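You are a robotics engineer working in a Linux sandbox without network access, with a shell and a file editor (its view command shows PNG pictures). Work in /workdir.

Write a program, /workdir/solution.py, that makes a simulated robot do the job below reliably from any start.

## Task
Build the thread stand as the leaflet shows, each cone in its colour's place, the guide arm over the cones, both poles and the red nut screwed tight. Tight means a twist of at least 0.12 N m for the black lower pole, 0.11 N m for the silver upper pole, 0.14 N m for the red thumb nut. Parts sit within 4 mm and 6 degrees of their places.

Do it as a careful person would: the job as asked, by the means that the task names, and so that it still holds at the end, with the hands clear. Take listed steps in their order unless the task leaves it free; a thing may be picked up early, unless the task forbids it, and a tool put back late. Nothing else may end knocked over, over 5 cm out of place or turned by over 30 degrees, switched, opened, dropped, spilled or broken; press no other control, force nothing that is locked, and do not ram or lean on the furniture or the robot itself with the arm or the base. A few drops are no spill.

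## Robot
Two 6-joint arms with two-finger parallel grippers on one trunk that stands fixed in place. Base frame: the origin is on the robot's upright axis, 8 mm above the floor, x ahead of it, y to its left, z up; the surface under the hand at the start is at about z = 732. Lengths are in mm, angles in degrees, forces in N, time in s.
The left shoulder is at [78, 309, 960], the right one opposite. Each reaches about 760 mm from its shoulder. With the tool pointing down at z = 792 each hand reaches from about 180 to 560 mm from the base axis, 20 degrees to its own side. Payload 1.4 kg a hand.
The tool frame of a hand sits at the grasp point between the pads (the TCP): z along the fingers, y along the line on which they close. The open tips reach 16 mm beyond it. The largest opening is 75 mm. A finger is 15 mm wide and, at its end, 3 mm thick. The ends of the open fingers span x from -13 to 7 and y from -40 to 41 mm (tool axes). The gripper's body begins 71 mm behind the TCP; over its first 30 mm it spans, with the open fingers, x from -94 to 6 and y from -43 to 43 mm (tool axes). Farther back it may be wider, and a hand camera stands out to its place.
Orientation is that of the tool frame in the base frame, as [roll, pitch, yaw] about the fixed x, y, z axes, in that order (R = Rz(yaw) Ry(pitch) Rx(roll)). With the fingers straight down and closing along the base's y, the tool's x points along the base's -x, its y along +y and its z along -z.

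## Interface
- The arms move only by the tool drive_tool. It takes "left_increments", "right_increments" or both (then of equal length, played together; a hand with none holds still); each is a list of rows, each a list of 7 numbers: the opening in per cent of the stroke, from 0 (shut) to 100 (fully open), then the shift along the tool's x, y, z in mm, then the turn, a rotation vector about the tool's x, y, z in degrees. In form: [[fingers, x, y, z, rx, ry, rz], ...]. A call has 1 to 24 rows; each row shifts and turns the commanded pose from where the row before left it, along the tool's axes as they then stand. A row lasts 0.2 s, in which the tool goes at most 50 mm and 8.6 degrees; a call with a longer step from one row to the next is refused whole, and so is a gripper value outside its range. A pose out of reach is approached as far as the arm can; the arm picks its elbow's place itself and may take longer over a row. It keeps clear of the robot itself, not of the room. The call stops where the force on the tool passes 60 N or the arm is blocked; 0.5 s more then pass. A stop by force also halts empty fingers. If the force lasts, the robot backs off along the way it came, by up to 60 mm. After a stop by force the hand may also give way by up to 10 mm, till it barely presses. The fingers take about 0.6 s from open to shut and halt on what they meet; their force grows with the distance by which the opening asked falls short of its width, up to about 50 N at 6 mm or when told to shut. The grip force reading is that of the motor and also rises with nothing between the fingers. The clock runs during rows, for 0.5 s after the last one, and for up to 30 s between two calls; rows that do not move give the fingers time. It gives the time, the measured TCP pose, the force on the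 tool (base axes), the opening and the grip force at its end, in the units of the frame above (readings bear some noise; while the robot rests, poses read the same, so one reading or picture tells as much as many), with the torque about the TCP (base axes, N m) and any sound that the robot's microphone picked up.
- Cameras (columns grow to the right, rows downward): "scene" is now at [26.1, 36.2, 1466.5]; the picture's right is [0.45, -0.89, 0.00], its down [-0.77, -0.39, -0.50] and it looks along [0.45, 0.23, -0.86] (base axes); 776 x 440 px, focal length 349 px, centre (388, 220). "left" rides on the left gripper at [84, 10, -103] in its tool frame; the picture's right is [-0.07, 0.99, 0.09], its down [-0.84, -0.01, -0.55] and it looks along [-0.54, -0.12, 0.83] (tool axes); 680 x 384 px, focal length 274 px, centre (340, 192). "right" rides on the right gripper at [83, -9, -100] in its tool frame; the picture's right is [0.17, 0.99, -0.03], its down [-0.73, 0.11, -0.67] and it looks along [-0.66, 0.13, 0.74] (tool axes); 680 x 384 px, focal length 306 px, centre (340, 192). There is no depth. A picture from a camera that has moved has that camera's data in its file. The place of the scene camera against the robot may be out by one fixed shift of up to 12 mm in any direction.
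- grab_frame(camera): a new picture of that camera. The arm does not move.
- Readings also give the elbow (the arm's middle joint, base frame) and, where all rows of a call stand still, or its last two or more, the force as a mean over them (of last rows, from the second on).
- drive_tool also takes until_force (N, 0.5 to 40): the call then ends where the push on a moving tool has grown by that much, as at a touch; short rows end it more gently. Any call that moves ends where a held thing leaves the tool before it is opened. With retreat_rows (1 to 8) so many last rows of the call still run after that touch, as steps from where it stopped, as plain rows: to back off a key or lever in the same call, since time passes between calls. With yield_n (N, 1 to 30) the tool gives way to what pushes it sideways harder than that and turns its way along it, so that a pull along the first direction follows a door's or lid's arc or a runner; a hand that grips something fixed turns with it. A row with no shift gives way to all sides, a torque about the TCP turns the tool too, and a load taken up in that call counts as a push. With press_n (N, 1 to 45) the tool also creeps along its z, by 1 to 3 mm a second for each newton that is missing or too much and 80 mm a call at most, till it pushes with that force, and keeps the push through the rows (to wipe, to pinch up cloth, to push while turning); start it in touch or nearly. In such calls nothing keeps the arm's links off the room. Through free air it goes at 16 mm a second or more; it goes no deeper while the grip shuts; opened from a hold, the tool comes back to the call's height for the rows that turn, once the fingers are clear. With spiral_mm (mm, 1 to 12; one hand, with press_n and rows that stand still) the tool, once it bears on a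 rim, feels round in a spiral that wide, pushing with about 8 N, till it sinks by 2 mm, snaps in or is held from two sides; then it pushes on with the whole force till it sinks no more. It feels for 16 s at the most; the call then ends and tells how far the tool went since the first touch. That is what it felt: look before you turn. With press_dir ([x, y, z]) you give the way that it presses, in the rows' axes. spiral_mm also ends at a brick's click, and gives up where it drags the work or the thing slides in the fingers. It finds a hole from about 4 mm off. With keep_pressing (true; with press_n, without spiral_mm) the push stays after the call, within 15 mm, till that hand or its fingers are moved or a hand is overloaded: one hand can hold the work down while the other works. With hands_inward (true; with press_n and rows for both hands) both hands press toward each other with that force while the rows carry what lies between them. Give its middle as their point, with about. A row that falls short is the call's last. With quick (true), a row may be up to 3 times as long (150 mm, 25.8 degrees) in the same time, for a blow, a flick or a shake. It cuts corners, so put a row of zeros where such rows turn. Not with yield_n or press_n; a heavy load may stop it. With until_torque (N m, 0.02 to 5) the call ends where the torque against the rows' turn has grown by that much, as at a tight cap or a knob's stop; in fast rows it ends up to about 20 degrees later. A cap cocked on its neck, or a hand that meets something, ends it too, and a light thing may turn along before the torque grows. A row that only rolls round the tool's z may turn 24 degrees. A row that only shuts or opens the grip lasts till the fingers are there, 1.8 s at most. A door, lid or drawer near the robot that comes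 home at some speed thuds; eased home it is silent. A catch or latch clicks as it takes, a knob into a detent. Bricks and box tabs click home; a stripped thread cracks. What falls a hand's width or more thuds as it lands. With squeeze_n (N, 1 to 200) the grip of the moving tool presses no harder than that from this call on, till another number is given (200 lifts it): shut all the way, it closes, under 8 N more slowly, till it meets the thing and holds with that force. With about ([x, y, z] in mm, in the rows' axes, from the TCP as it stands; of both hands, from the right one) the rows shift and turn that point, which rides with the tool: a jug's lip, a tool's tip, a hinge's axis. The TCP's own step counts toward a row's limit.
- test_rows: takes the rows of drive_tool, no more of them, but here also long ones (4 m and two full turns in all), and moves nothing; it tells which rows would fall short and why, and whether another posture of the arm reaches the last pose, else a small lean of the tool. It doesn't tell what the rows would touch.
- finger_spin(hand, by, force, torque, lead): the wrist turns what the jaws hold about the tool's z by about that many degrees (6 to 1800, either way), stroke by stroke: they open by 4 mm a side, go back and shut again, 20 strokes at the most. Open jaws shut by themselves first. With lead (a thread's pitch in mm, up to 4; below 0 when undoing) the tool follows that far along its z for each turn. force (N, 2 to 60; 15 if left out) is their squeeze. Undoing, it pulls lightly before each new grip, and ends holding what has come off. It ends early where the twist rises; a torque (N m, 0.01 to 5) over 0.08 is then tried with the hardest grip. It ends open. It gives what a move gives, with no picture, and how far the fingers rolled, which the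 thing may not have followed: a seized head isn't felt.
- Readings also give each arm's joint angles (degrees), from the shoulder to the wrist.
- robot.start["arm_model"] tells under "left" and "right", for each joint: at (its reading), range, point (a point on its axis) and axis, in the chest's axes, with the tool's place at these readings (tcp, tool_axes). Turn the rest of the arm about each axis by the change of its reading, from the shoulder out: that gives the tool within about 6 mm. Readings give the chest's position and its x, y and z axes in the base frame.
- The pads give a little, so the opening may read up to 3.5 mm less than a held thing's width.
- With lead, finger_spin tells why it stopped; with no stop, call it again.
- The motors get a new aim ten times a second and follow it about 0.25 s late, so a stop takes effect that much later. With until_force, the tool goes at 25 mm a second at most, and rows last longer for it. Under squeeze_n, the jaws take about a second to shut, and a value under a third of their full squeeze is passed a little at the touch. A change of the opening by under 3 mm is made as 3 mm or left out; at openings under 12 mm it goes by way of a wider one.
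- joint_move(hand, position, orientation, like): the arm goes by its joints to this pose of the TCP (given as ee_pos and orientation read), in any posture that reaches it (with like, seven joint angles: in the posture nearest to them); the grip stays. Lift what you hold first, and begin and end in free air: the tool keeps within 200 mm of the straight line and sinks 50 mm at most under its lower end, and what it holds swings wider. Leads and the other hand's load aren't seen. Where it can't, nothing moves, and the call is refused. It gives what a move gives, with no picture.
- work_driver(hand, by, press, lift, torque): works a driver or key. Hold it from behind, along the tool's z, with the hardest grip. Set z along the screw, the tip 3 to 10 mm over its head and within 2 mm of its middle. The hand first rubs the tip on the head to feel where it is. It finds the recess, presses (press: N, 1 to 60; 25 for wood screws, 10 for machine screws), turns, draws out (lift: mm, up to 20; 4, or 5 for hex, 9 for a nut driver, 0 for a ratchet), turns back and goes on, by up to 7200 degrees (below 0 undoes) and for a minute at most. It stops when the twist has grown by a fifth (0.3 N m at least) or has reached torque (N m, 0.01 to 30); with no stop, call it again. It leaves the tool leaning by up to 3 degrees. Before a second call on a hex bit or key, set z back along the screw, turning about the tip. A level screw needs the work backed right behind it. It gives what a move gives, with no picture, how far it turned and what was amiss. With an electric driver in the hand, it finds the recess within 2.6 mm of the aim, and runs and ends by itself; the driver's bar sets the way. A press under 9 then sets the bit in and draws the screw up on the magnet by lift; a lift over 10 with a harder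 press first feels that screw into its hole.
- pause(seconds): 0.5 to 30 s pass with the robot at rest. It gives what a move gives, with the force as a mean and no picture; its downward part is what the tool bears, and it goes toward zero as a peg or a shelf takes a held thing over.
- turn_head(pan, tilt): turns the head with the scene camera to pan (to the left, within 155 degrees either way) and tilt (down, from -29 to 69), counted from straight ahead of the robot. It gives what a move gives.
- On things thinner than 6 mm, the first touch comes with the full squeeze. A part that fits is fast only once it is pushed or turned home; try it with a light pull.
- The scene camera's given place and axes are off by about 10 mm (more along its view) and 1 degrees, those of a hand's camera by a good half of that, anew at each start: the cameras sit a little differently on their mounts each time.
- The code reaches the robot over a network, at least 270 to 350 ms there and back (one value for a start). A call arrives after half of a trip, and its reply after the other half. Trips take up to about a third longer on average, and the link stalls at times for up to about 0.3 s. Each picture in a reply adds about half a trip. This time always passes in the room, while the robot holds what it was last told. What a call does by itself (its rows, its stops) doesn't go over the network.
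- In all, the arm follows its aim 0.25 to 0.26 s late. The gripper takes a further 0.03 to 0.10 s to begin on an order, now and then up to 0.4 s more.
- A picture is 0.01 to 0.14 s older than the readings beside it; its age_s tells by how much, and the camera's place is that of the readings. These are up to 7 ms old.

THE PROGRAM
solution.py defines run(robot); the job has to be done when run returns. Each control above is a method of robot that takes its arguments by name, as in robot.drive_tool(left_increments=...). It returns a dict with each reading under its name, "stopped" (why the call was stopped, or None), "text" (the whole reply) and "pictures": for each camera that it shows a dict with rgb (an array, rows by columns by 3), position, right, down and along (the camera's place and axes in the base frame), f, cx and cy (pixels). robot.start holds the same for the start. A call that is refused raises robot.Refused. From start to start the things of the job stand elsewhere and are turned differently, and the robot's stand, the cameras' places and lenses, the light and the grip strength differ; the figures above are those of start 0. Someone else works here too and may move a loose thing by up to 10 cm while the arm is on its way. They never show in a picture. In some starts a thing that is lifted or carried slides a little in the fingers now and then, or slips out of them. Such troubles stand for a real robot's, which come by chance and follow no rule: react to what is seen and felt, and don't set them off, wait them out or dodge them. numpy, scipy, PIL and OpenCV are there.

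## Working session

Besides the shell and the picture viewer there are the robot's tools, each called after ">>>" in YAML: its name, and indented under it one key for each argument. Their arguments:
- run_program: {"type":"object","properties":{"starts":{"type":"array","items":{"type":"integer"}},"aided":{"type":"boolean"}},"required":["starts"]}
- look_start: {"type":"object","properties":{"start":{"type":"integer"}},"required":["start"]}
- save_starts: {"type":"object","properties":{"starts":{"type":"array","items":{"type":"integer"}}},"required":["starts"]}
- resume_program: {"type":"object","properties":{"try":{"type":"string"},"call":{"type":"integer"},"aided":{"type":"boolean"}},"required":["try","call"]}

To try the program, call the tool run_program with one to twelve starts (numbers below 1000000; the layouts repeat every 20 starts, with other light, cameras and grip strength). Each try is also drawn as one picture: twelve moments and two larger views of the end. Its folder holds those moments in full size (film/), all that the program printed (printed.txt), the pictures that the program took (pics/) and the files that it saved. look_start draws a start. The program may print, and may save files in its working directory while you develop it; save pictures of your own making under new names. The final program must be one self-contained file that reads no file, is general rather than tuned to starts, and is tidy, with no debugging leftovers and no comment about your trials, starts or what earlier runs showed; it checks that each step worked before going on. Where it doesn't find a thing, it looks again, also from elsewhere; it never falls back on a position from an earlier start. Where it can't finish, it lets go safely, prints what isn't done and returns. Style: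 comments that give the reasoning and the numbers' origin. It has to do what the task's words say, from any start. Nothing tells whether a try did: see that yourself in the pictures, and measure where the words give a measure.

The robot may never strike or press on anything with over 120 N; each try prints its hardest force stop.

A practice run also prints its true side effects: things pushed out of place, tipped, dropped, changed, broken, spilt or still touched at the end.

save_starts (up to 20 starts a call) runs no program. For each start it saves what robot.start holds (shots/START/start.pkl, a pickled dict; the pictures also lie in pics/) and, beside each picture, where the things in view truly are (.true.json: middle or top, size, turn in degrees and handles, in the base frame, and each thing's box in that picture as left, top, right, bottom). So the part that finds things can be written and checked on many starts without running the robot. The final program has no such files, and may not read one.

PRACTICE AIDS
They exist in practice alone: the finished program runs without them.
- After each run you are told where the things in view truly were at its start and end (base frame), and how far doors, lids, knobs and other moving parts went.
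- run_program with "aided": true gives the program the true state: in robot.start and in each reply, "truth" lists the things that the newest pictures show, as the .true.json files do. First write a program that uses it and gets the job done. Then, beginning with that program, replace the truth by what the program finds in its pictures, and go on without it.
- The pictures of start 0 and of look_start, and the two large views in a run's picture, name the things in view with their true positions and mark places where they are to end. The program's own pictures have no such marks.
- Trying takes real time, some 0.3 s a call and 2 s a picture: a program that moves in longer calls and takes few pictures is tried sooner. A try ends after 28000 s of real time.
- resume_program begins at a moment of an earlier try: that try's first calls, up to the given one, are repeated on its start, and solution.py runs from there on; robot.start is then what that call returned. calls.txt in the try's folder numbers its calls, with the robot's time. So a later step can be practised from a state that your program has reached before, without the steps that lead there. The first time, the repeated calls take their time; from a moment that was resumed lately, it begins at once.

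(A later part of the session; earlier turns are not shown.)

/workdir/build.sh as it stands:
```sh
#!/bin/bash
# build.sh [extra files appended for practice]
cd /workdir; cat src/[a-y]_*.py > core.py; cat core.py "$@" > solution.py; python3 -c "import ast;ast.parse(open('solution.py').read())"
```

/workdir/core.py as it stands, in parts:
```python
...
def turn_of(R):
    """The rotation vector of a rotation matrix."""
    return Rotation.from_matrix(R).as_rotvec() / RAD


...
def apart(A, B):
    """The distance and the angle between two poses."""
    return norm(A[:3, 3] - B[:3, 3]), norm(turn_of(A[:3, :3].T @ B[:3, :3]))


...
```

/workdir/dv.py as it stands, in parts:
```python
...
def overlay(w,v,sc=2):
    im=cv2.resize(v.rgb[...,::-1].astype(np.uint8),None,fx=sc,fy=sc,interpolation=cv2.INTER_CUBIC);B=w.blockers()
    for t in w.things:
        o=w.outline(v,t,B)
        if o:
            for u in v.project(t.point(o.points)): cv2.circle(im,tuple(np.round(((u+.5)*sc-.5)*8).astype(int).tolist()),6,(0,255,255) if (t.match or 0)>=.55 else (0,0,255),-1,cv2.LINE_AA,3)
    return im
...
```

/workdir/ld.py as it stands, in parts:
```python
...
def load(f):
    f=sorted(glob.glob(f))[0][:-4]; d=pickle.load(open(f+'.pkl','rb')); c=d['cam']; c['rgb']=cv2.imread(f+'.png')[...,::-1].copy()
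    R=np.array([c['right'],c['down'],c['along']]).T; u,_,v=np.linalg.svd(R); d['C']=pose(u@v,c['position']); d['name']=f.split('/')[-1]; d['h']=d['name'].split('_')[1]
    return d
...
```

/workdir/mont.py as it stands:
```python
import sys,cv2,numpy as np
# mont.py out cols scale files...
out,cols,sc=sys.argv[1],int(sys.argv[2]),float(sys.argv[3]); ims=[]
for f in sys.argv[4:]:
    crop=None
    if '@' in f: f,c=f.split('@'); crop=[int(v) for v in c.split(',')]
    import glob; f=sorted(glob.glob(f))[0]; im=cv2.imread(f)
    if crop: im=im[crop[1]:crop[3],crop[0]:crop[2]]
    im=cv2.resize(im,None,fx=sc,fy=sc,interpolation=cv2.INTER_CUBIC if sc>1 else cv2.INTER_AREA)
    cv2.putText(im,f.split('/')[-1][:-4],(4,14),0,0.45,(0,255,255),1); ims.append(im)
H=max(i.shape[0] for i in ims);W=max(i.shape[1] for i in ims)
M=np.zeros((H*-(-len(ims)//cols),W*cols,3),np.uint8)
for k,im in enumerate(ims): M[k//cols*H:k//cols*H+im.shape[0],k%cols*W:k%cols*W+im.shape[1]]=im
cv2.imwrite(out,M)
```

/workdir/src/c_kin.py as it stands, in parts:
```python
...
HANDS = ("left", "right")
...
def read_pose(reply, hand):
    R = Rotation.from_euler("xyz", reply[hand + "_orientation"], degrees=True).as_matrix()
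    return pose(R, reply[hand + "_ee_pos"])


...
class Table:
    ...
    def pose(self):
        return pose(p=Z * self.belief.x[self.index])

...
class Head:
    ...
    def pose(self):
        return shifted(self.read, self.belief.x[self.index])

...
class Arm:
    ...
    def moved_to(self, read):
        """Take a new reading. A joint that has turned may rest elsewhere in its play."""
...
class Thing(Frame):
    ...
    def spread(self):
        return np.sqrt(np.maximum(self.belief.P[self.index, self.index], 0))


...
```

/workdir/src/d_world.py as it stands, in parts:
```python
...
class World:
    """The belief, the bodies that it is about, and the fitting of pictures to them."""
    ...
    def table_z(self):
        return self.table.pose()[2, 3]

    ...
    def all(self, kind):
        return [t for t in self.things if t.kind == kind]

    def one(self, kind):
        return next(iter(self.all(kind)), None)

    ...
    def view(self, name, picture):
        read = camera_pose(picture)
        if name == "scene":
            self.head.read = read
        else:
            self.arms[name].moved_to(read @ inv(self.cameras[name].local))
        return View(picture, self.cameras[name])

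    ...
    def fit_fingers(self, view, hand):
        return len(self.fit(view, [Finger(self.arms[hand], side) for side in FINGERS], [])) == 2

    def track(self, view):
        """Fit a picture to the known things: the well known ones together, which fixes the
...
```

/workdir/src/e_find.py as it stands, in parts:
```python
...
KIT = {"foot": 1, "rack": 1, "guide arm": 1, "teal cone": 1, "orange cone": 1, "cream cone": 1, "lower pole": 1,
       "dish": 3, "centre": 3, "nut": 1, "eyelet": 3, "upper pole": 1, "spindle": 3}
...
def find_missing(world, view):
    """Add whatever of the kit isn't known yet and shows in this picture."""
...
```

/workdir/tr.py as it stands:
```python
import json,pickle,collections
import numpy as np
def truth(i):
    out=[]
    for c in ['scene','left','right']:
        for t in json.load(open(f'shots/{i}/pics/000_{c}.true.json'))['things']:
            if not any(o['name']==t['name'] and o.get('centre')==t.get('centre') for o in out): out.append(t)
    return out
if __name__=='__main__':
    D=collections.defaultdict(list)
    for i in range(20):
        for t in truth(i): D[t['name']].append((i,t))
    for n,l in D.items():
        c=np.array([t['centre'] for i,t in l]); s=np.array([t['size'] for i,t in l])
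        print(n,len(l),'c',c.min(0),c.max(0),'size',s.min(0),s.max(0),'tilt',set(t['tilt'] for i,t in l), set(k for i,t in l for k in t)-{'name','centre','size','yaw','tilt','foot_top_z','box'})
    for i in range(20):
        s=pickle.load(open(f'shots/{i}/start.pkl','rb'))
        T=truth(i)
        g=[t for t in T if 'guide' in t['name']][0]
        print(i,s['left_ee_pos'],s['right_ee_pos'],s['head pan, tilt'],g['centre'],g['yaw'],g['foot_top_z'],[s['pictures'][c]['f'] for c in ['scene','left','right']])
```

```bash
cd /workdir && ls runs/005_start0/d/*.png | sed 's/.*\///' | tr '\n' ' '; python3 -c "
import pickle
p=pickle.load(open('poses.pkl','rb'));print(type(p),len(p));k=list(p)[:3];print(k,[p[x] for x in k][:1])
import collections
print(collections.Counter(str(k)[:16] for k in p))
"; cat runs/005_start0/solution.py | head -80
```

```text
000_left_fing.png 001_left_fing.png 002_left_fing.png 003_left_fing.png 004_left_fing.png 005_left_fing.png 006_right_fing.png 007_right_fing.png 008_right_fing.png 009_right_fing.png 010_right_fing.png 011_right_fing.png 012_scene_s.png 013_scene_s.png 014_scene_s.png 015_scene_s.png 016_left_rnd.png 017_left_rnd.png 018_left_rnd.png 019_left_rnd.png 020_left_rnd.png 021_left_rnd.png 022_left_rnd.png 023_left_rnd.png 024_left_rnd.png 025_left_rnd.png 026_left_rnd.png 027_left_rnd.png 028_left_rnd.png 029_left_rnd.png 030_left_rnd.png 031_left_rnd.png 032_left_rnd.png 033_left_rnd.png 034_left_rnd.png 035_left_rnd.png 036_left_rnd.png 037_left_rnd.png 038_left_rnd.png 039_left_rnd.png 040_left_rnd.png 041_left_rnd.png 042_left_rnd.png 043_left_rnd.png 044_left_rnd.png 045_left_rnd.png 046_left_rnd.png 047_left_rnd.png 048_left_rnd.png 049_left_rnd.png 050_left_rnd.png 051_left_rnd.png 052_left_rnd.png 053_left_rnd.png 054_left_rnd.png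 055_left_rnd.png 056_left_rnd.png 057_left_rnd.png 058_left_rnd.png 059_left_rnd.png 060_left_rnd.png 061_right_rnd.png 062_right_rnd.png 063_right_rnd.png 064_right_rnd.png 065_right_rnd.png 066_right_rnd.png 067_right_rnd.png 068_right_rnd.png 069_right_rnd.png 070_right_rnd.png 071_right_rnd.png 072_right_rnd.png 073_right_rnd.png 074_right_rnd.png 075_right_rnd.png 076_right_rnd.png 077_right_rnd.png 078_right_rnd.png 079_right_rnd.png 080_right_rnd.png 081_right_rnd.png 082_right_rnd.png 083_right_rnd.png 084_right_rnd.png 085_right_rnd.png 086_right_rnd.png 087_right_rnd.png 088_right_rnd.png 089_right_rnd.png 090_right_rnd.png 091_right_rnd.png 092_right_rnd.png 093_right_rnd.png 094_right_rnd.png 095_right_rnd.png 096_right_rnd.png 097_right_rnd.png 098_right_rnd.png 099_right_rnd.png 100_right_rnd.png 101_right_rnd.png 102_right_rnd.png 103_right_rnd.png 104_right_rnd.png 105_right_rnd.png 106_right_close.png 107_right_close.png 108_right_close.png 109_right_close.png 110_right_close.png 111_right_close.png 112_right_close.png 113_right_close.png 114_right_close.png 115_right_close.png 116_right_close.png 117_right_close.png 118_right_close.png 119_right_close.png 120_right_close.png 121_right_close.png 122_left_close.png 123_left_close.png 124_left_close.png 125_left_close.png 126_left_close.png 127_left_close.png 128_left_close.png 129_left_close.png 130_left_close.png 131_left_close.png 132_left_close.png 133_left_close.png 134_left_close.png 135_left_close.png 136_left_close.png 137_left_close.png 138_left_close.png 139_left_close.png 140_left_close.png 141_left_close.png <class 'dict'> 414
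['runs/005_start0/d/000_left_fing.pkl', 'runs/005_start0/d/001_left_fing.pkl', 'runs/005_start0/d/002_left_fing.pkl'] [array([[ 3.45108443e-01,  1.44428092e-01,  9.27383787e-01,
         3.21918743e+02],
       [ 9.38503800e-01, -4.20221272e-02, -3.42702141e-01,
         1.91771875e+02],
       [-1.05251770e-02,  9.88622611e-01, -1.50048504e-01,
         1.09535824e+03],
       [ 0.00000000e+00,  0.00000000e+00,  0.00000000e+00,
         1.00000000e+00]])]
Counter({'runs/005_start0/': 138, 'runs/005_start20': 138, 'runs/005_start40': 138})
import sys; sys.path.insert(0,'/workdir')
from lib0 import *
def run(robot):
    g=Rig(robot); rng=np.random.default_rng(0)
    def see(h,G,tag):
        if margin(h,G)<3: return False
        g.move(h,G); g.move(h,G); g.snap(h,tag); return True
    # fingers against the wall
    for h,y in (('left',250),('right',-150)):
        g.move(h,tool(-10 if h=='left' else 0,50,[450,y-100*(h=='left'),1100]))
        for pc in (100,75,50,30,15,0):
            g.grip(h,pc); g.snap(h,'fing')
        g.grip(h,100)
    g.move('left',tool(60,20,[200,560,1020])); g.move('right',tool(-60,20,[200,-560,1020]))
    g.snap('scene','s')
    for pan,tilt in ((0,55),(-20,60),(15,55)):
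        g.r=robot.turn_head(pan=pan,tilt=tilt); g.snap('scene','s')
    g.move('left',tool(0,20,[330,300,1020]))
    for h,box in (('left',([330,0,880],[600,330,1020])),('right',([300,-250,930],[560,120,1020]))):
        if h=='right':
            g.move('left',tool(0,20,[330,300,1020]));g.move('left',tool(60,20,[200,560,1020])); g.move('right',tool(0,20,[330,-300,1020]))
        n=0
        while n<45:
            p=rng.uniform(*box); phi=np.degrees(np.arctan2(p[1]-ROOT[h][1],p[0]-60))
            pitch=rng.uniform(-15,35)
            G=tool(phi+rng.uniform(-75,75),pitch,p); G[:3,:3]=G[:3,:3]@rot(X,rng.uniform(-12,12))
            T=g.T(h); w=rvec(T[:3,:3].T@G[:3,:3])
            if min(margin(h,pose(T[:3,:3]@rv(w*f),T[:3,3]*(1-f)+f*p)) for f in np.linspace(.1,1,10))<3: continue
            n+=see(h,G,'rnd')
    h='right'
    g.move(h,tool(30,15,[380,-50,950]))
    for yaw,pitch,p in ((45,10,[390,30,850]),(45,0,[380,30,800]),(90,0,[380,30,820]),(0,0,[380,30,820]),(45,25,[420,25,790]),(45,25,[288,-6,765]),(45,0,[288,-6,765]),(45,35,[270,-24,760]),(0,0,[300,-100,850]),(0,20,[420,-215,810]),(0,0,[420,-215,810]),(0,20,[400,-180,930]),(0,45,[490,-160,930]),(30,40,[530,-190,925]),(-10,40,[540,-120,925]),(0,15,[330,-300,1000])):
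        see(h,tool(yaw,pitch,p),'close')
    h='left'
    g.move(h,tool(0,20,[330,300,1000]))
    for yaw,pitch,p in ((-10,10,[480,200,900]),(-10,15,[540,195,820]),(-40,30,[555,200,800]),(20,30,[555,200,800]),(30,10,[510,160,790]),(30,40,[480,150,800]),(0,30,[560,230,880]),(20,30,[615,295,800]),(0,30,[560,230,900]),(0,10,[337,400,900]),(0,30,[337,410,870]),(0,45,[290,400,870]),(0,20,[280,310,870]),(0,20,[295,300,785]),(0,35,[280,300,780]),(0,20,[280,310,900]),(40,20,[260,515,900]),(40,20,[270,515,775]),(40,35,[255,505,770]),(40,20,[260,515,950])):
        see(h,tool(yaw,pitch,p),'close')
```

```bash
cd /workdir && python3 mont.py v/m.png 2 1 'runs/005_start0/d/012*png' 'runs/005_start0/d/013*png' 'runs/005_start20/d/013*png' 'runs/005_start40/d/013*png'
```

```text
(no output)
```

View /workdir/v/m.png

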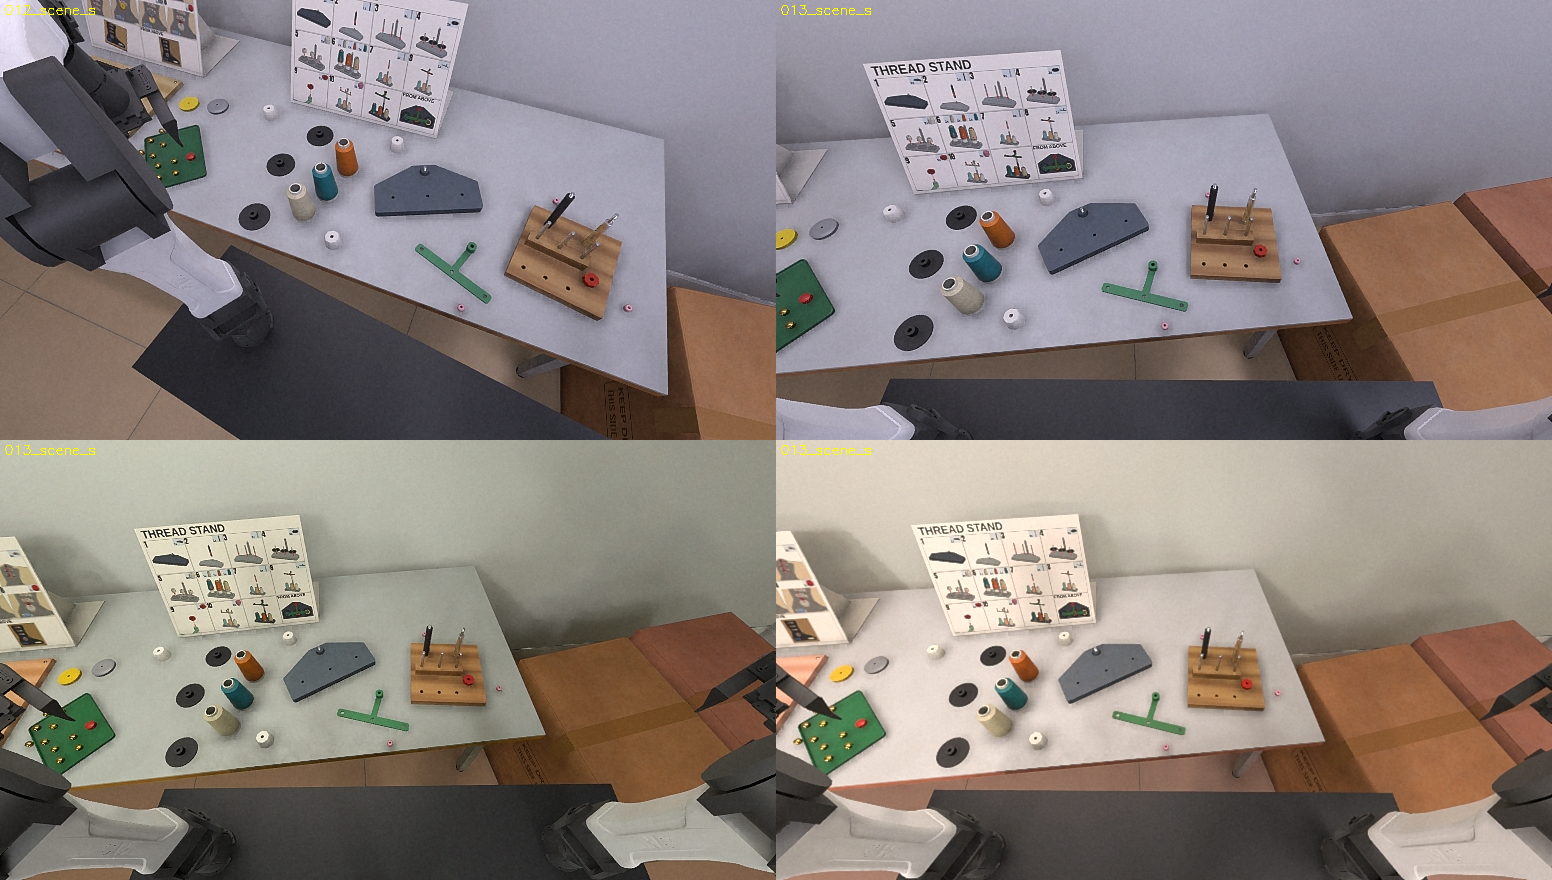

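```bash
cd /workdir && cat > t2.py <<'E'
from dv import *
import sys,ld
st=int(sys.argv[1]); TR=pickle.load(open('poses.pkl','rb'))
s=pickle.load(open(f'shots/{st}/start.pkl','rb'));w=World(s)
def get(i):
    f=glob.glob(f'runs/005_start{st}/d/{i:03d}_*.pkl')[0];d=ld.load(f)
    for h in HANDS:
        w.arms[h].moved_to(read_pose(d['r'],h));w.arms[h].gap=d['r'][h+'_finger_gap']
    return w.view(d['h'],d['cam']),d['h'],TR.get(f)
for i in (0,3,6,9):
    v,h,_=get(i);print(h,w.fit_fingers(v,h),w.belief.x[w.cameras[h].index],np.sqrt(w.belief.P.diagonal()[w.cameras[h].index]))
for i in (13,15,14,12):
    v,h,_=get(i);t0=time.time();f=w.track(v);find_missing(w,v);print(i,len(f),time.time()-t0,[k for k,n in KIT.items() if len(w.all(k))<n],w.table_z(),w.belief.x[w.size])
    cv2.imwrite(f'v/t{i}.png',overlay(w,v))
seq=eval(sys.argv[2]) if len(sys.argv)>2 else [*range(16,28),*range(61,73),*range(106,142)]
for i in seq:
    v,h,T=get(i);t0=time.time();C0=v.camera.pose();f=w.track(v);t1=time.time()-t0;C=v.camera.pose()
    find_missing(w,v)
    F=w.one('foot').pose()
    print(i,h,len(f),'lost',[(t.kind,round(t.match,2)) for t in w.things if t.match is not None and t not in f],'%.2f %.2f'%(t1,time.time()-t0),'inn',np.array(apart(C0,C)),'err',C[:3,3]-T[:3,3],turn_of(C[:3,:3]@T[:3,:3].T),'tz %.1f'%w.table_z(),'%.3f'%w.belief.x[w.size][0],len(w.things))
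    cv2.imwrite(f'v/t{i}.png',overlay(w,v))
for t in w.things: print(t.kind,t.pose()[:3,3],t.spread())
E
./build.sh; python3 t2.py 0
```

```text
left True [ 0.32 -2.62  1.64 -0.05 -0.73 -0.04] [0.3  0.55 0.45 0.13 0.14 0.19]
left True [ 0.44 -2.79  1.91 -0.08 -0.83 -0.09] [0.28 0.35 0.38 0.09 0.12 0.14]
right True [-4.95  1.47  0.39 -0.26  0.15 -0.24] [0.26 0.48 0.39 0.12 0.12 0.18]
right True [-4.9   1.41  0.55 -0.28  0.1  -0.26] [0.24 0.32 0.34 0.08 0.09 0.12]
13 0 1.8433492183685303 ['centre', 'eyelet'] 738.5881740794599 [1.01]
15 16 0.2654449939727783 ['centre'] 737.4217531747032 [1.]
14 16 0.25767064094543457 ['centre'] 734.8419943360419 [1.]
12 17 0.2569580078125 ['centre'] 732.8072566991605 [1.]
16 left 6 lost [('centre', np.float64(0.62))] 0.16 0.26 inn [20.36  4.06] err [-4.54  9.97  1.95] [-0.01  0.01  0.15] tz 731.1 1.005 22
17 left 10 lost [('centre', np.float64(0.46)), ('eyelet', np.float64(0.5)), ('upper pole', np.float64(0.27))] 0.18 0.18 inn [1.08 0.47] err [-3.27 10.58  1.55] [-0.03 -0.21  0.21] tz 731.5 1.005 22
18 left 3 lost [('upper pole', np.float64(0.21)), ('centre', np.float64(0.42))] 0.08 0.08 inn [1.06 0.35] err [-4.13  9.84  2.43] [0.02 0.12 0.16] tz 731.5 1.005 22
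19 left 8 lost [('centre', np.float64(0.41)), ('upper pole', np.float64(0.14)), ('centre', np.float64(0.5))] 0.18 0.18 inn [0.92 0.18] err [-4.43  9.7   1.58] [-0.   -0.02 -0.03] tz 731.3 1.006 22
20 left 9 lost [('lower pole', np.float64(0.37)), ('eyelet', np.float64(0.5)), ('upper pole', np.float64(0.27))] 0.18 0.18 inn [0.9  0.23] err [-4.56  9.47  1.62] [-0.04 -0.01 -0.1 ] tz 731.2 1.006 22
21 left 9 lost [('lower pole', np.float64(0.29)), ('eyelet', np.float64(0.4)), ('upper pole', np.float64(0.17))] 0.15 0.15 inn [0.82 0.21] err [-4.46 10.41  2.04] [0.02 0.08 0.14] tz 731.7 1.005 22
22 left 9 lost [('lower pole', np.float64(0.39)), ('centre', np.float64(0.23)), ('upper pole', np.float64(0.27))] 0.18 0.18 inn [0.98 0.27] err [-4.59  9.58  1.69] [-0.07  0.06 -0.17] tz 731.4 1.006 22
23 left 14 lost [('centre', np.float64(0.32)), ('upper pole', np.float64(0.08)), ('centre', np.float64(0.51))] 0.22 0.22 inn [0.85 0.26] err [-3.91 10.66  1.96] [ 0.01 -0.22  0.01] tz 731.7 1.005 22
24 left 9 lost [('centre', np.float64(0.16)), ('upper pole', np.float64(0.2)), ('centre', np.float64(0.49))] 0.16 0.16 inn [0.65 0.25] err [-4.28 11.27  2.38] [-0.05  0.11  0.12] tz 732.1 1.004 22
25 left 9 lost [('lower pole', np.float64(0.16)), ('centre', np.float64(0.21)), ('eyelet', np.float64(0.38)), ('upper pole', np.float64(0.18))] 0.15 0.15 inn [0.95 0.18] err [-4.67 11.56  2.46] [-0.08  0.01  0.22] tz 732.6 1.003 22
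26 left 4 lost [('centre', np.float64(0.17))] 0.08 0.08 inn [2.17 0.23] err [-4.19 10.04  2.96] [-0.02 -0.04  0.05] tz 734.3 1.000 22
27 left 11 lost [('centre', np.float64(0.38)), ('upper pole', np.float64(0.31))] 0.17 0.17 inn [0.14 0.08] err [-4.17 10.02  3.65] [0.   0.04 0.12] tz 734.3 1.000 22
61 right 0 lost [] 0.03 0.03 inn [0. 0.] err [-6.82  3.38 -5.81] [-0.58 -4.01  2.04] tz 734.3 1.000 22
62 right 6 lost [('centre', np.float64(0.42)), ('centre', np.float64(0.24)), ('centre', np.float64(0.55))] 0.23 0.23 inn [2.43 4.32] err [-4.42  9.25  1.97] [ 0.02 -0.16  0.09] tz 733.6 1.000 22
63 right 3 lost [('upper pole', np.float64(0.49)), ('centre', np.float64(0.41))] 0.09 0.09 inn [2.87 0.14] err [-4.85 10.23  2.57] [-0.08 -0.1   0.13] tz 734.3 1.000 22
64 right 7 lost [('centre', np.float64(0.4)), ('eyelet', np.float64(0.3)), ('upper pole', np.float64(0.51)), ('centre', np.float64(0.52))] 0.15 0.15 inn [1.32 0.22] err [-5.17  9.79  3.27] [-0.1   0.1   0.16] tz 734.2 1.000 22
65 right 8 lost [('centre', np.float64(0.3))] 0.13 0.14 inn [1.14 0.26] err [-4.32  8.79  2.86] [ 0.1   0.01 -0.13] tz 734.5 1.000 22
66 right 8 lost [('centre', np.float64(0.44))] 0.14 0.14 inn [0.31 0.11] err [-3.61  9.75  3.13] [0.23 0.   0.04] tz 734.4 1.000 22
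67 right 7 lost [('centre', np.float64(0.54)), ('centre', np.float64(0.35)), ('centre', np.float64(0.52))] 0.13 0.13 inn [0.43 0.08] err [-4.33  9.49  3.06] [0.11 0.04 0.09] tz 734.5 1.000 22
68 right 8 lost [('centre', np.float64(0.36)), ('upper pole', np.float64(0.18))] 0.16 0.16 inn [0.44 0.16] err [-3.49  9.74  3.47] [0.13 0.   0.29] tz 734.4 1.000 22
69 right 7 lost [('eyelet', np.float64(0.42)), ('upper pole', np.float64(0.49))] 0.13 0.13 inn [0.37 0.07] err [-4.55  9.15  3.09] [-0.05  0.07 -0.02] tz 734.5 1.000 22
70 right 10 lost [('centre', np.float64(0.42)), ('upper pole', np.float64(0.09))] 0.17 0.17 inn [1.1 0.2] err [-3.82  8.64  2.93] [0.06 0.06 0.03] tz 734.8 1.000 22
71 right 7 lost [('lower pole', np.float64(0.08)), ('centre', np.float64(0.42)), ('upper pole', np.float64(0.13))] 0.15 0.15 inn [0.82 0.17] err [-4.25  9.75  3.33] [0.11 0.01 0.2 ] tz 734.7 1.000 22
72 right 13 lost [('centre', np.float64(0.38)), ('upper pole', np.float64(0.21)), ('centre', np.float64(0.5))] 0.19 0.19 inn [0.65 0.1 ] err [-4.36  9.69  3.19] [ 0.1  -0.06  0.08] tz 734.6 1.000 22
106 right 5 lost [('rack', np.float64(0.68)), ('centre', np.float64(0.25))] 0.14 0.14 inn [0.33 0.14] err [-4.93  9.46  3.72] [-0.15 -0.05  0.13] tz 734.6 1.000 22
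107 right 4 lost [('rack', np.float64(0.85)), ('centre', np.float64(0.5))] 0.12 0.12 inn [1.66 0.3 ] err [-3.39  9.14  4.15] [ 0.07 -0.05 -0.12] tz 734.9 1.000 22
108 right 3 lost [('centre', np.float64(0.38))] 0.12 0.12 inn [1.14 0.14] err [-3.43  8.07  3.44] [-0.06  0.04 -0.05] tz 734.8 1.000 22
109 right 7 lost [] 0.13 0.13 inn [0.54 0.12] err [-4.46  9.31  4.19] [-0.05  0.01  0.02] tz 734.8 1.000 22
110 right 7 lost [('centre', np.float64(0.17))] 0.14 0.14 inn [0.6  0.12] err [-4.79  9.1   3.54] [-0.2   0.05  0.11] tz 734.8 1.001 22
111 right 6 lost [('centre', np.float64(0.22))] 0.15 0.15 inn [0.21 0.2 ] err [-4.32  8.05  3.98] [-0.03  0.03 -0.12] tz 734.8 1.000 22
112 right 3 lost [] 0.09 0.10 inn [0.72 0.19] err [-4.69  9.26  4.36] [ 0.03 -0.01  0.03] tz 734.8 1.001 22
113 right 7 lost [('centre', np.float64(0.18))] 0.17 0.17 inn [0.75 0.19] err [-4.38  8.55  4.02] [ 0.12 -0.17  0.11] tz 734.7 1.001 22
114 right 7 lost [('centre', np.float64(0.29))] 0.15 0.15 inn [0.08 0.01] err [-4.45  8.54  4.05] [ 0.11 -0.17  0.11] tz 734.6 1.001 22
115 right 5 lost [] 0.13 0.13 inn [0.73 0.26] err [-4.99  8.6   4.1 ] [-0.09  0.03 -0.18] tz 734.7 1.000 22
116 right 5 lost [('rack', np.float64(1.0)), ('eyelet', np.float64(0.49))] 0.14 0.14 inn [0.41 0.13] err [-4.03  9.17  4.59] [ 0.02 -0.05  0.04] tz 734.7 1.000 22
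117 right 9 lost [('centre', np.float64(0.32)), ('upper pole', np.float64(0.3))] 0.16 0.16 inn [0.46 0.21] err [-4.4   8.88  3.6 ] [ 0.03  0.04 -0.18] tz 734.8 1.000 22
118 right 3 lost [('upper pole', np.float64(0.33))] 0.08 0.08 inn [0.61 0.15] err [-4.11  9.03  3.67] [ 0.07 -0.09  0.04] tz 734.7 1.000 22
119 right 6 lost [('centre', np.float64(0.27))] 0.12 0.12 inn [0.39 0.05] err [-4.05  9.54  4.01] [-0.   -0.06  0.06] tz 734.7 1.000 22
120 right 0 lost [('upper pole', np.float64(0.25))] 0.05 0.05 inn [0. 0.] err [-4.52  9.57  3.51] [-0.11  0.02  0.  ] tz 734.7 1.000 22
121 right 8 lost [('centre', np.float64(0.26)), ('eyelet', np.float64(0.37))] 0.14 0.14 inn [0.27 0.15] err [-4.35  9.58  3.39] [-0.05  0.04  0.11] tz 734.7 1.000 22
122 left 9 lost [('centre', np.float64(0.22)), ('upper pole', np.float64(0.2)), ('centre', np.float64(0.43))] 0.16 0.16 inn [0.35 0.13] err [-4.62  9.67  3.7 ] [ 0.02 -0.01 -0.08] tz 734.7 1.000 22
123 left 0 lost [] 0.03 0.03 inn [0. 0.] err [-4.59  9.17  3.44] [ 0.03 -0.09 -0.01] tz 734.7 1.000 22
124 left 0 lost [] 0.04 0.04 inn [0. 0.] err [-4.88  9.38  3.51] [-0.04  0.13  0.04] tz 734.7 1.000 22
125 left 3 lost [] 0.08 0.08 inn [1.07 0.16] err [-4.56 10.45  3.43] [0.01 0.09 0.13] tz 734.7 1.001 22
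126 left 0 lost [] 0.03 0.03 inn [0. 0.] err [-3.76 10.05  3.51] [ 0.04 -0.07  0.16] tz 734.7 1.001 22
127 left 3 lost [('centre', np.float64(0.19)), ('centre', np.float64(0.45))] 0.14 0.14 inn [0.3  0.13] err [-4.18  9.34  3.51] [ 0.05 -0.05 -0.05] tz 734.8 1.001 22
128 left 2 lost [('centre', np.float64(0.54))] 0.07 0.07 inn [0.14 0.05] err [-4.99  9.85  3.81] [-0.02  0.01  0.08] tz 734.8 1.001 22
129 left 0 lost [] 0.02 0.02 inn [0. 0.] err [-4.84  9.78  3.69] [0.01 0.08 0.14] tz 734.8 1.001 22
130 left 3 lost [('centre', np.float64(0.54))] 0.10 0.10 inn [0.19 0.07] err [-4.85  9.68  3.65] [0.05 0.   0.05] tz 734.8 1.001 22
131 left 12 lost [('centre', np.float64(0.35)), ('upper pole', np.float64(0.38))] 0.20 0.20 inn [0.77 0.13] err [-4.57 10.3   4.04] [ 0.02 -0.02  0.19] tz 734.9 1.000 22
132 left 11 lost [('centre', np.float64(0.28)), ('upper pole', np.float64(0.18))] 0.21 0.21 inn [0.57 0.21] err [-4.51  9.57  4.01] [ 0.01  0.06 -0.06] tz 734.9 1.000 22
133 left 0 lost [] 0.04 0.04 inn [0. 0.] err [-4.9   9.77  3.6 ] [-0.13  0.07  0.08] tz 734.9 1.000 22
134 left 16 lost [('centre', np.float64(0.38)), ('upper pole', np.float64(0.41))] 0.22 0.22 inn [0.26 0.24] err [-4.36  9.58  4.14] [-0.01 -0.05 -0.14] tz 734.9 1.000 22
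135 left 0 lost [] 0.04 0.04 inn [0. 0.] err [-3.51  9.64  3.79] [ 0.   -0.06 -0.03] tz 734.9 1.000 22
136 left 9 lost [('centre', np.float64(0.36)), ('upper pole', np.float64(0.5))] 0.17 0.17 inn [0.48 0.11] err [-3.95  9.44  4.08] [-0.04 -0.04 -0.16] tz 734.9 1.000 22
137 left 17 lost [('centre', np.float64(0.44)), ('upper pole', np.float64(0.5))] 0.23 0.23 inn [0.34 0.21] err [-4.44  9.82  4.05] [0.05 0.   0.1 ] tz 734.9 1.000 22
138 left 8 lost [('centre', np.float64(0.23))] 0.13 0.13 inn [0.04 0.06] err [-4.74  9.86  3.81] [-0.1  -0.03  0.07] tz 734.9 1.000 22
139 left 0 lost [] 0.03 0.03 inn [0. 0.] err [-4.41  9.96  3.72] [-0.1  -0.03  0.11] tz 734.9 1.000 22
140 left 5 lost [('centre', np.float64(0.32))] 0.13 0.13 inn [0.48 0.13] err [-4.26 10.37  3.93] [-0.01 -0.06  0.2 ] tz 734.9 1.000 22
141 left 8 lost [('centre', np.float64(0.46))] 0.13 0.13 inn [0.09 0.06] err [-4.54  9.57  4.08] [-0.07  0.03  0.12] tz 734.9 1.000 22
foot [524.75 187.56 734.9 ] [1.24 1.25 0.06 0.   0.   0.09]
leaflet [663.64 453.04 735.22] [2.23 1.85 1.94 0.12 0.25 0.17]
rack [ 487.95 -159.86  734.84] [1.32 1.26 0.06 0.   0.   0.09]
spindle [489.24 -88.04 742.34] [0.11 0.09 0.07 0.06 0.06 0.  ]
spindle [ 486.87 -135.92  742.34] [0.11 0.11 0.07 0.07 0.07 0.  ]
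spindle [ 484.43 -183.67  742.38] [0.13 0.13 0.08 0.09 0.09 0.  ]
guide arm [385.78  40.15 734.91] [1.25 1.24 0.06 0.   0.   0.09]
teal cone [407.35 403.67 734.91] [1.28 1.24 0.07 0.   0.   0.  ]
orange cone [494.73 395.48 734.92] [1.28 1.24 0.07 0.   0.   0.  ]
cream cone [333.25 421.92 734.94] [1.28 1.24 0.07 0.   0.   0.  ]
lower pole [ 238.98 -162.99  734.92] [1.42 1.39 0.1  0.   0.   0.  ]
dish [270.35 524.51 734.92] [1.33 1.26 0.08 0.   0.   0.  ]
dish [429.62 561.61 734.9 ] [1.35 1.25 0.08 0.   0.   0.  ]
dish [563.1  524.83 734.92] [1.34 1.27 0.09 0.   0.   0.  ]
centre [235.92 735.2  734.96] [1.5  1.48 0.09 0.   0.   0.  ]
centre [457.92 125.97 734.92] [1.35 1.33 0.1  0.   0.   0.  ]
nut [ 450.23 -215.19  755.99] [1.36 1.26 0.08 0.   0.   0.  ]
eyelet [283.32   3.38 734.87] [1.26 1.26 0.07 0.   0.   0.  ]
eyelet [ 432.46 -300.15  734.92] [1.44 1.31 0.1  0.   0.   0.  ]
upper pole [ 556.19 -107.03  755.95] [1.41 1.31 0.1  0.   0.   0.  ]
eyelet [ 634.18 -110.13  734.93] [1.31 1.29 0.08 0.   0.   0.  ]
centre [647.56 329.05 734.89] [1.28 1.29 0.09 0.   0.   0.  ]
```

```bash
cd /workdir && cat > t3.py <<'E'
from dv import *
import tr,sys
tiles=[]
for i in range(20):
    s=pickle.load(open(f'shots/{i}/start.pkl','rb'))
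    import json
    for t in json.load(open(f'shots/{i}/pics/000_scene.true.json'))['things']:
        if 'centre' in t['name']:
            b=t['box'];c=((b[0]+b[2])/2,(b[1]+b[3])/2)
            im=cv2.getRectSubPix(np.asarray(s['pictures']['scene']['rgb'],np.uint8),(32,32),(int(c[0])+.5,int(c[1])+.5))[...,::-1]
            im=cv2.resize(im,None,fx=4,fy=4,interpolation=cv2.INTER_NEAREST);cv2.putText(im,str(i),(2,12),0,.4,(0,0,255));tiles.append(im)
while len(tiles)%10: tiles.append(tiles[0]*0)
cv2.imwrite('v/m.png',np.vstack([np.hstack(tiles[k:k+10]) for k in range(0,len(tiles),10)]))
E
python3 t3.py
```

```text
Traceback (most recent call last):
  File "/workdir/t3.py", line 9, in <module>
    b=t['box'];c=((b[0]+b[2])/2,(b[1]+b[3])/2)
      ~^^^^^^^
KeyError: 'box'
```

View /workdir/v/m.png

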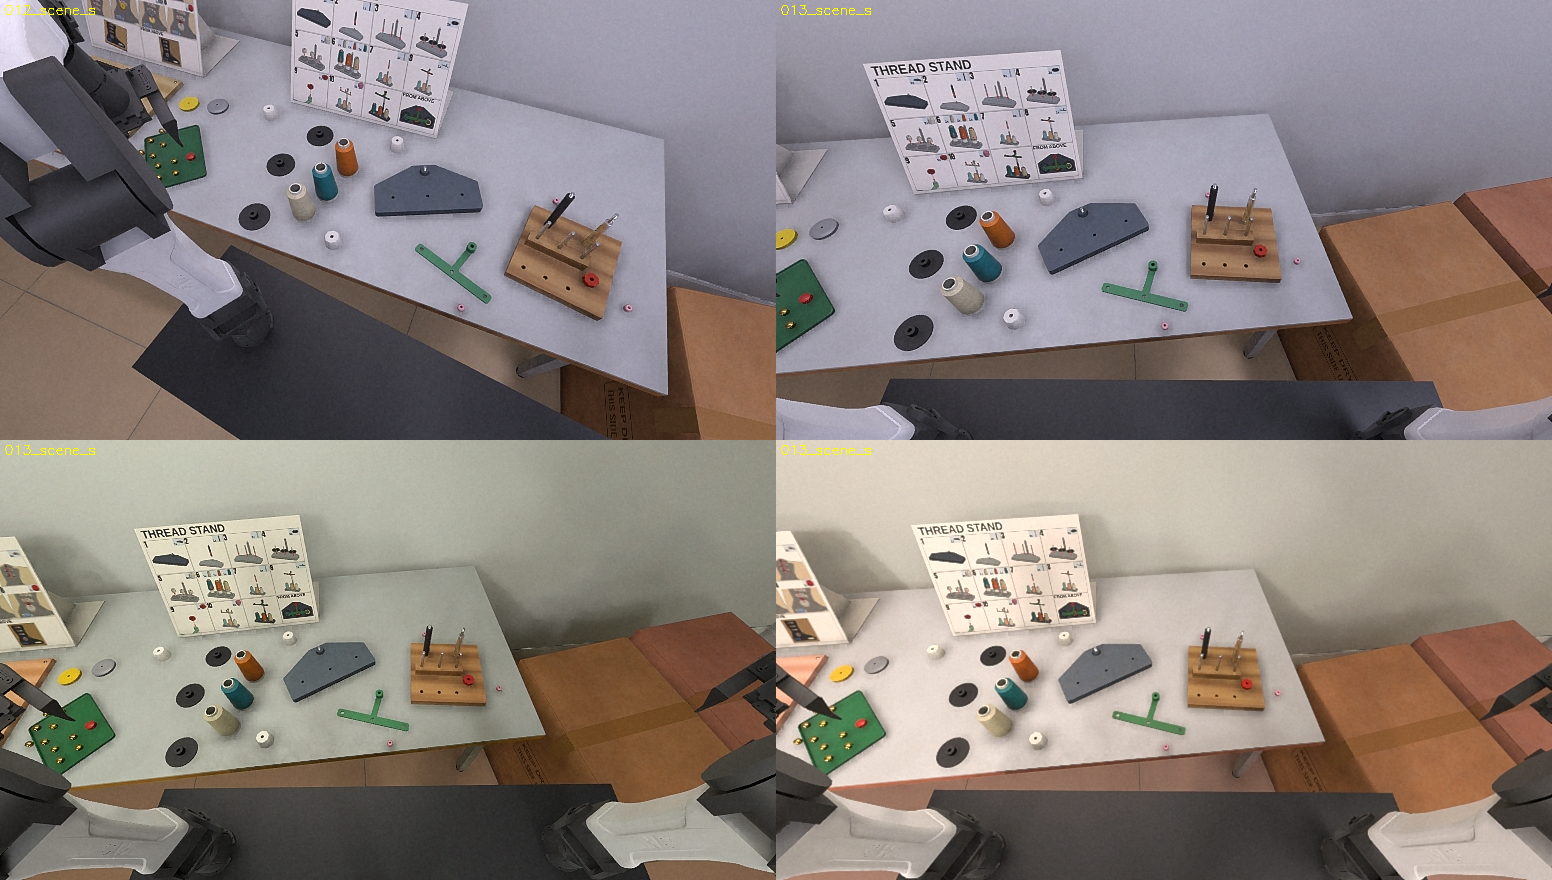

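```bash
cd /workdir && python3 -c "
import json;d=json.load(open('shots/0/pics/000_scene.true.json'));print(d.keys());print(d['things'][:2])"; sed -i "s/if 'centre' in t\['name'\]:/if 'centre' in t['name'] and 'box' in t:/" t3.py; python3 t3.py
```

```text
dict_keys(['time_s', 'things'])
[{'name': 'steel spindle', 'centre': [493.0, -98.0, 792.0], 'size': [8.0, 8.0, 105.0], 'yaw': -142.0, 'tilt': 0, 'foot_top_z': [739.0, 845.0], 'box': [535, 221, 551, 240]}, {'name': 'black cone dish', 'centre': [275.0, 515.0, 740.0], 'size': [75.0, 75.0, 17.0], 'yaw': 13.0, 'tilt': 0, 'foot_top_z': [732.0, 749.0], 'box': [238, 203, 271, 231]}]
```

View /workdir/v/m.png

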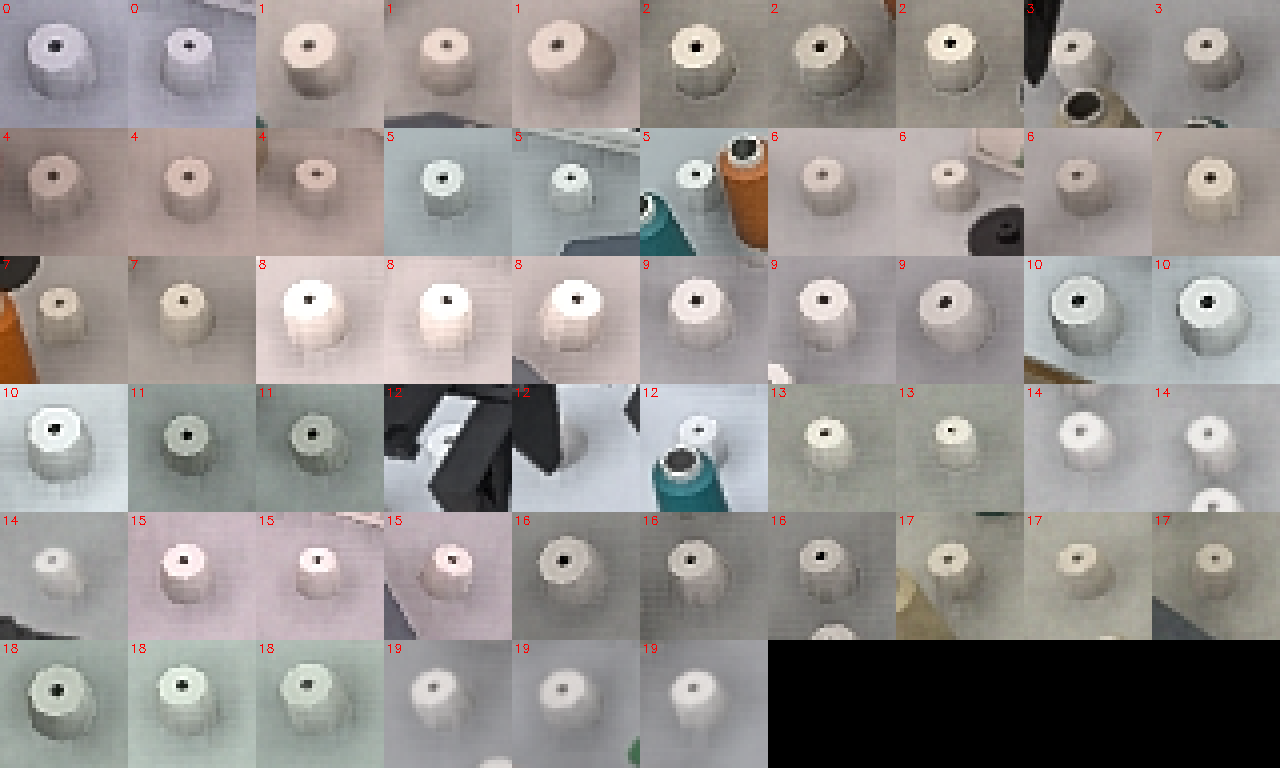

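```bash
cd /workdir && python3 mont.py v/m.png 2 1 'runs/005_start0/d/117*png' 'runs/005_start0/d/118*png' 'runs/005_start20/d/119*png' 'runs/005_start40/d/115*png' 'runs/005_start0/d/126*png' 'runs/005_start20/d/140*png'
```

```text
(no output)
```

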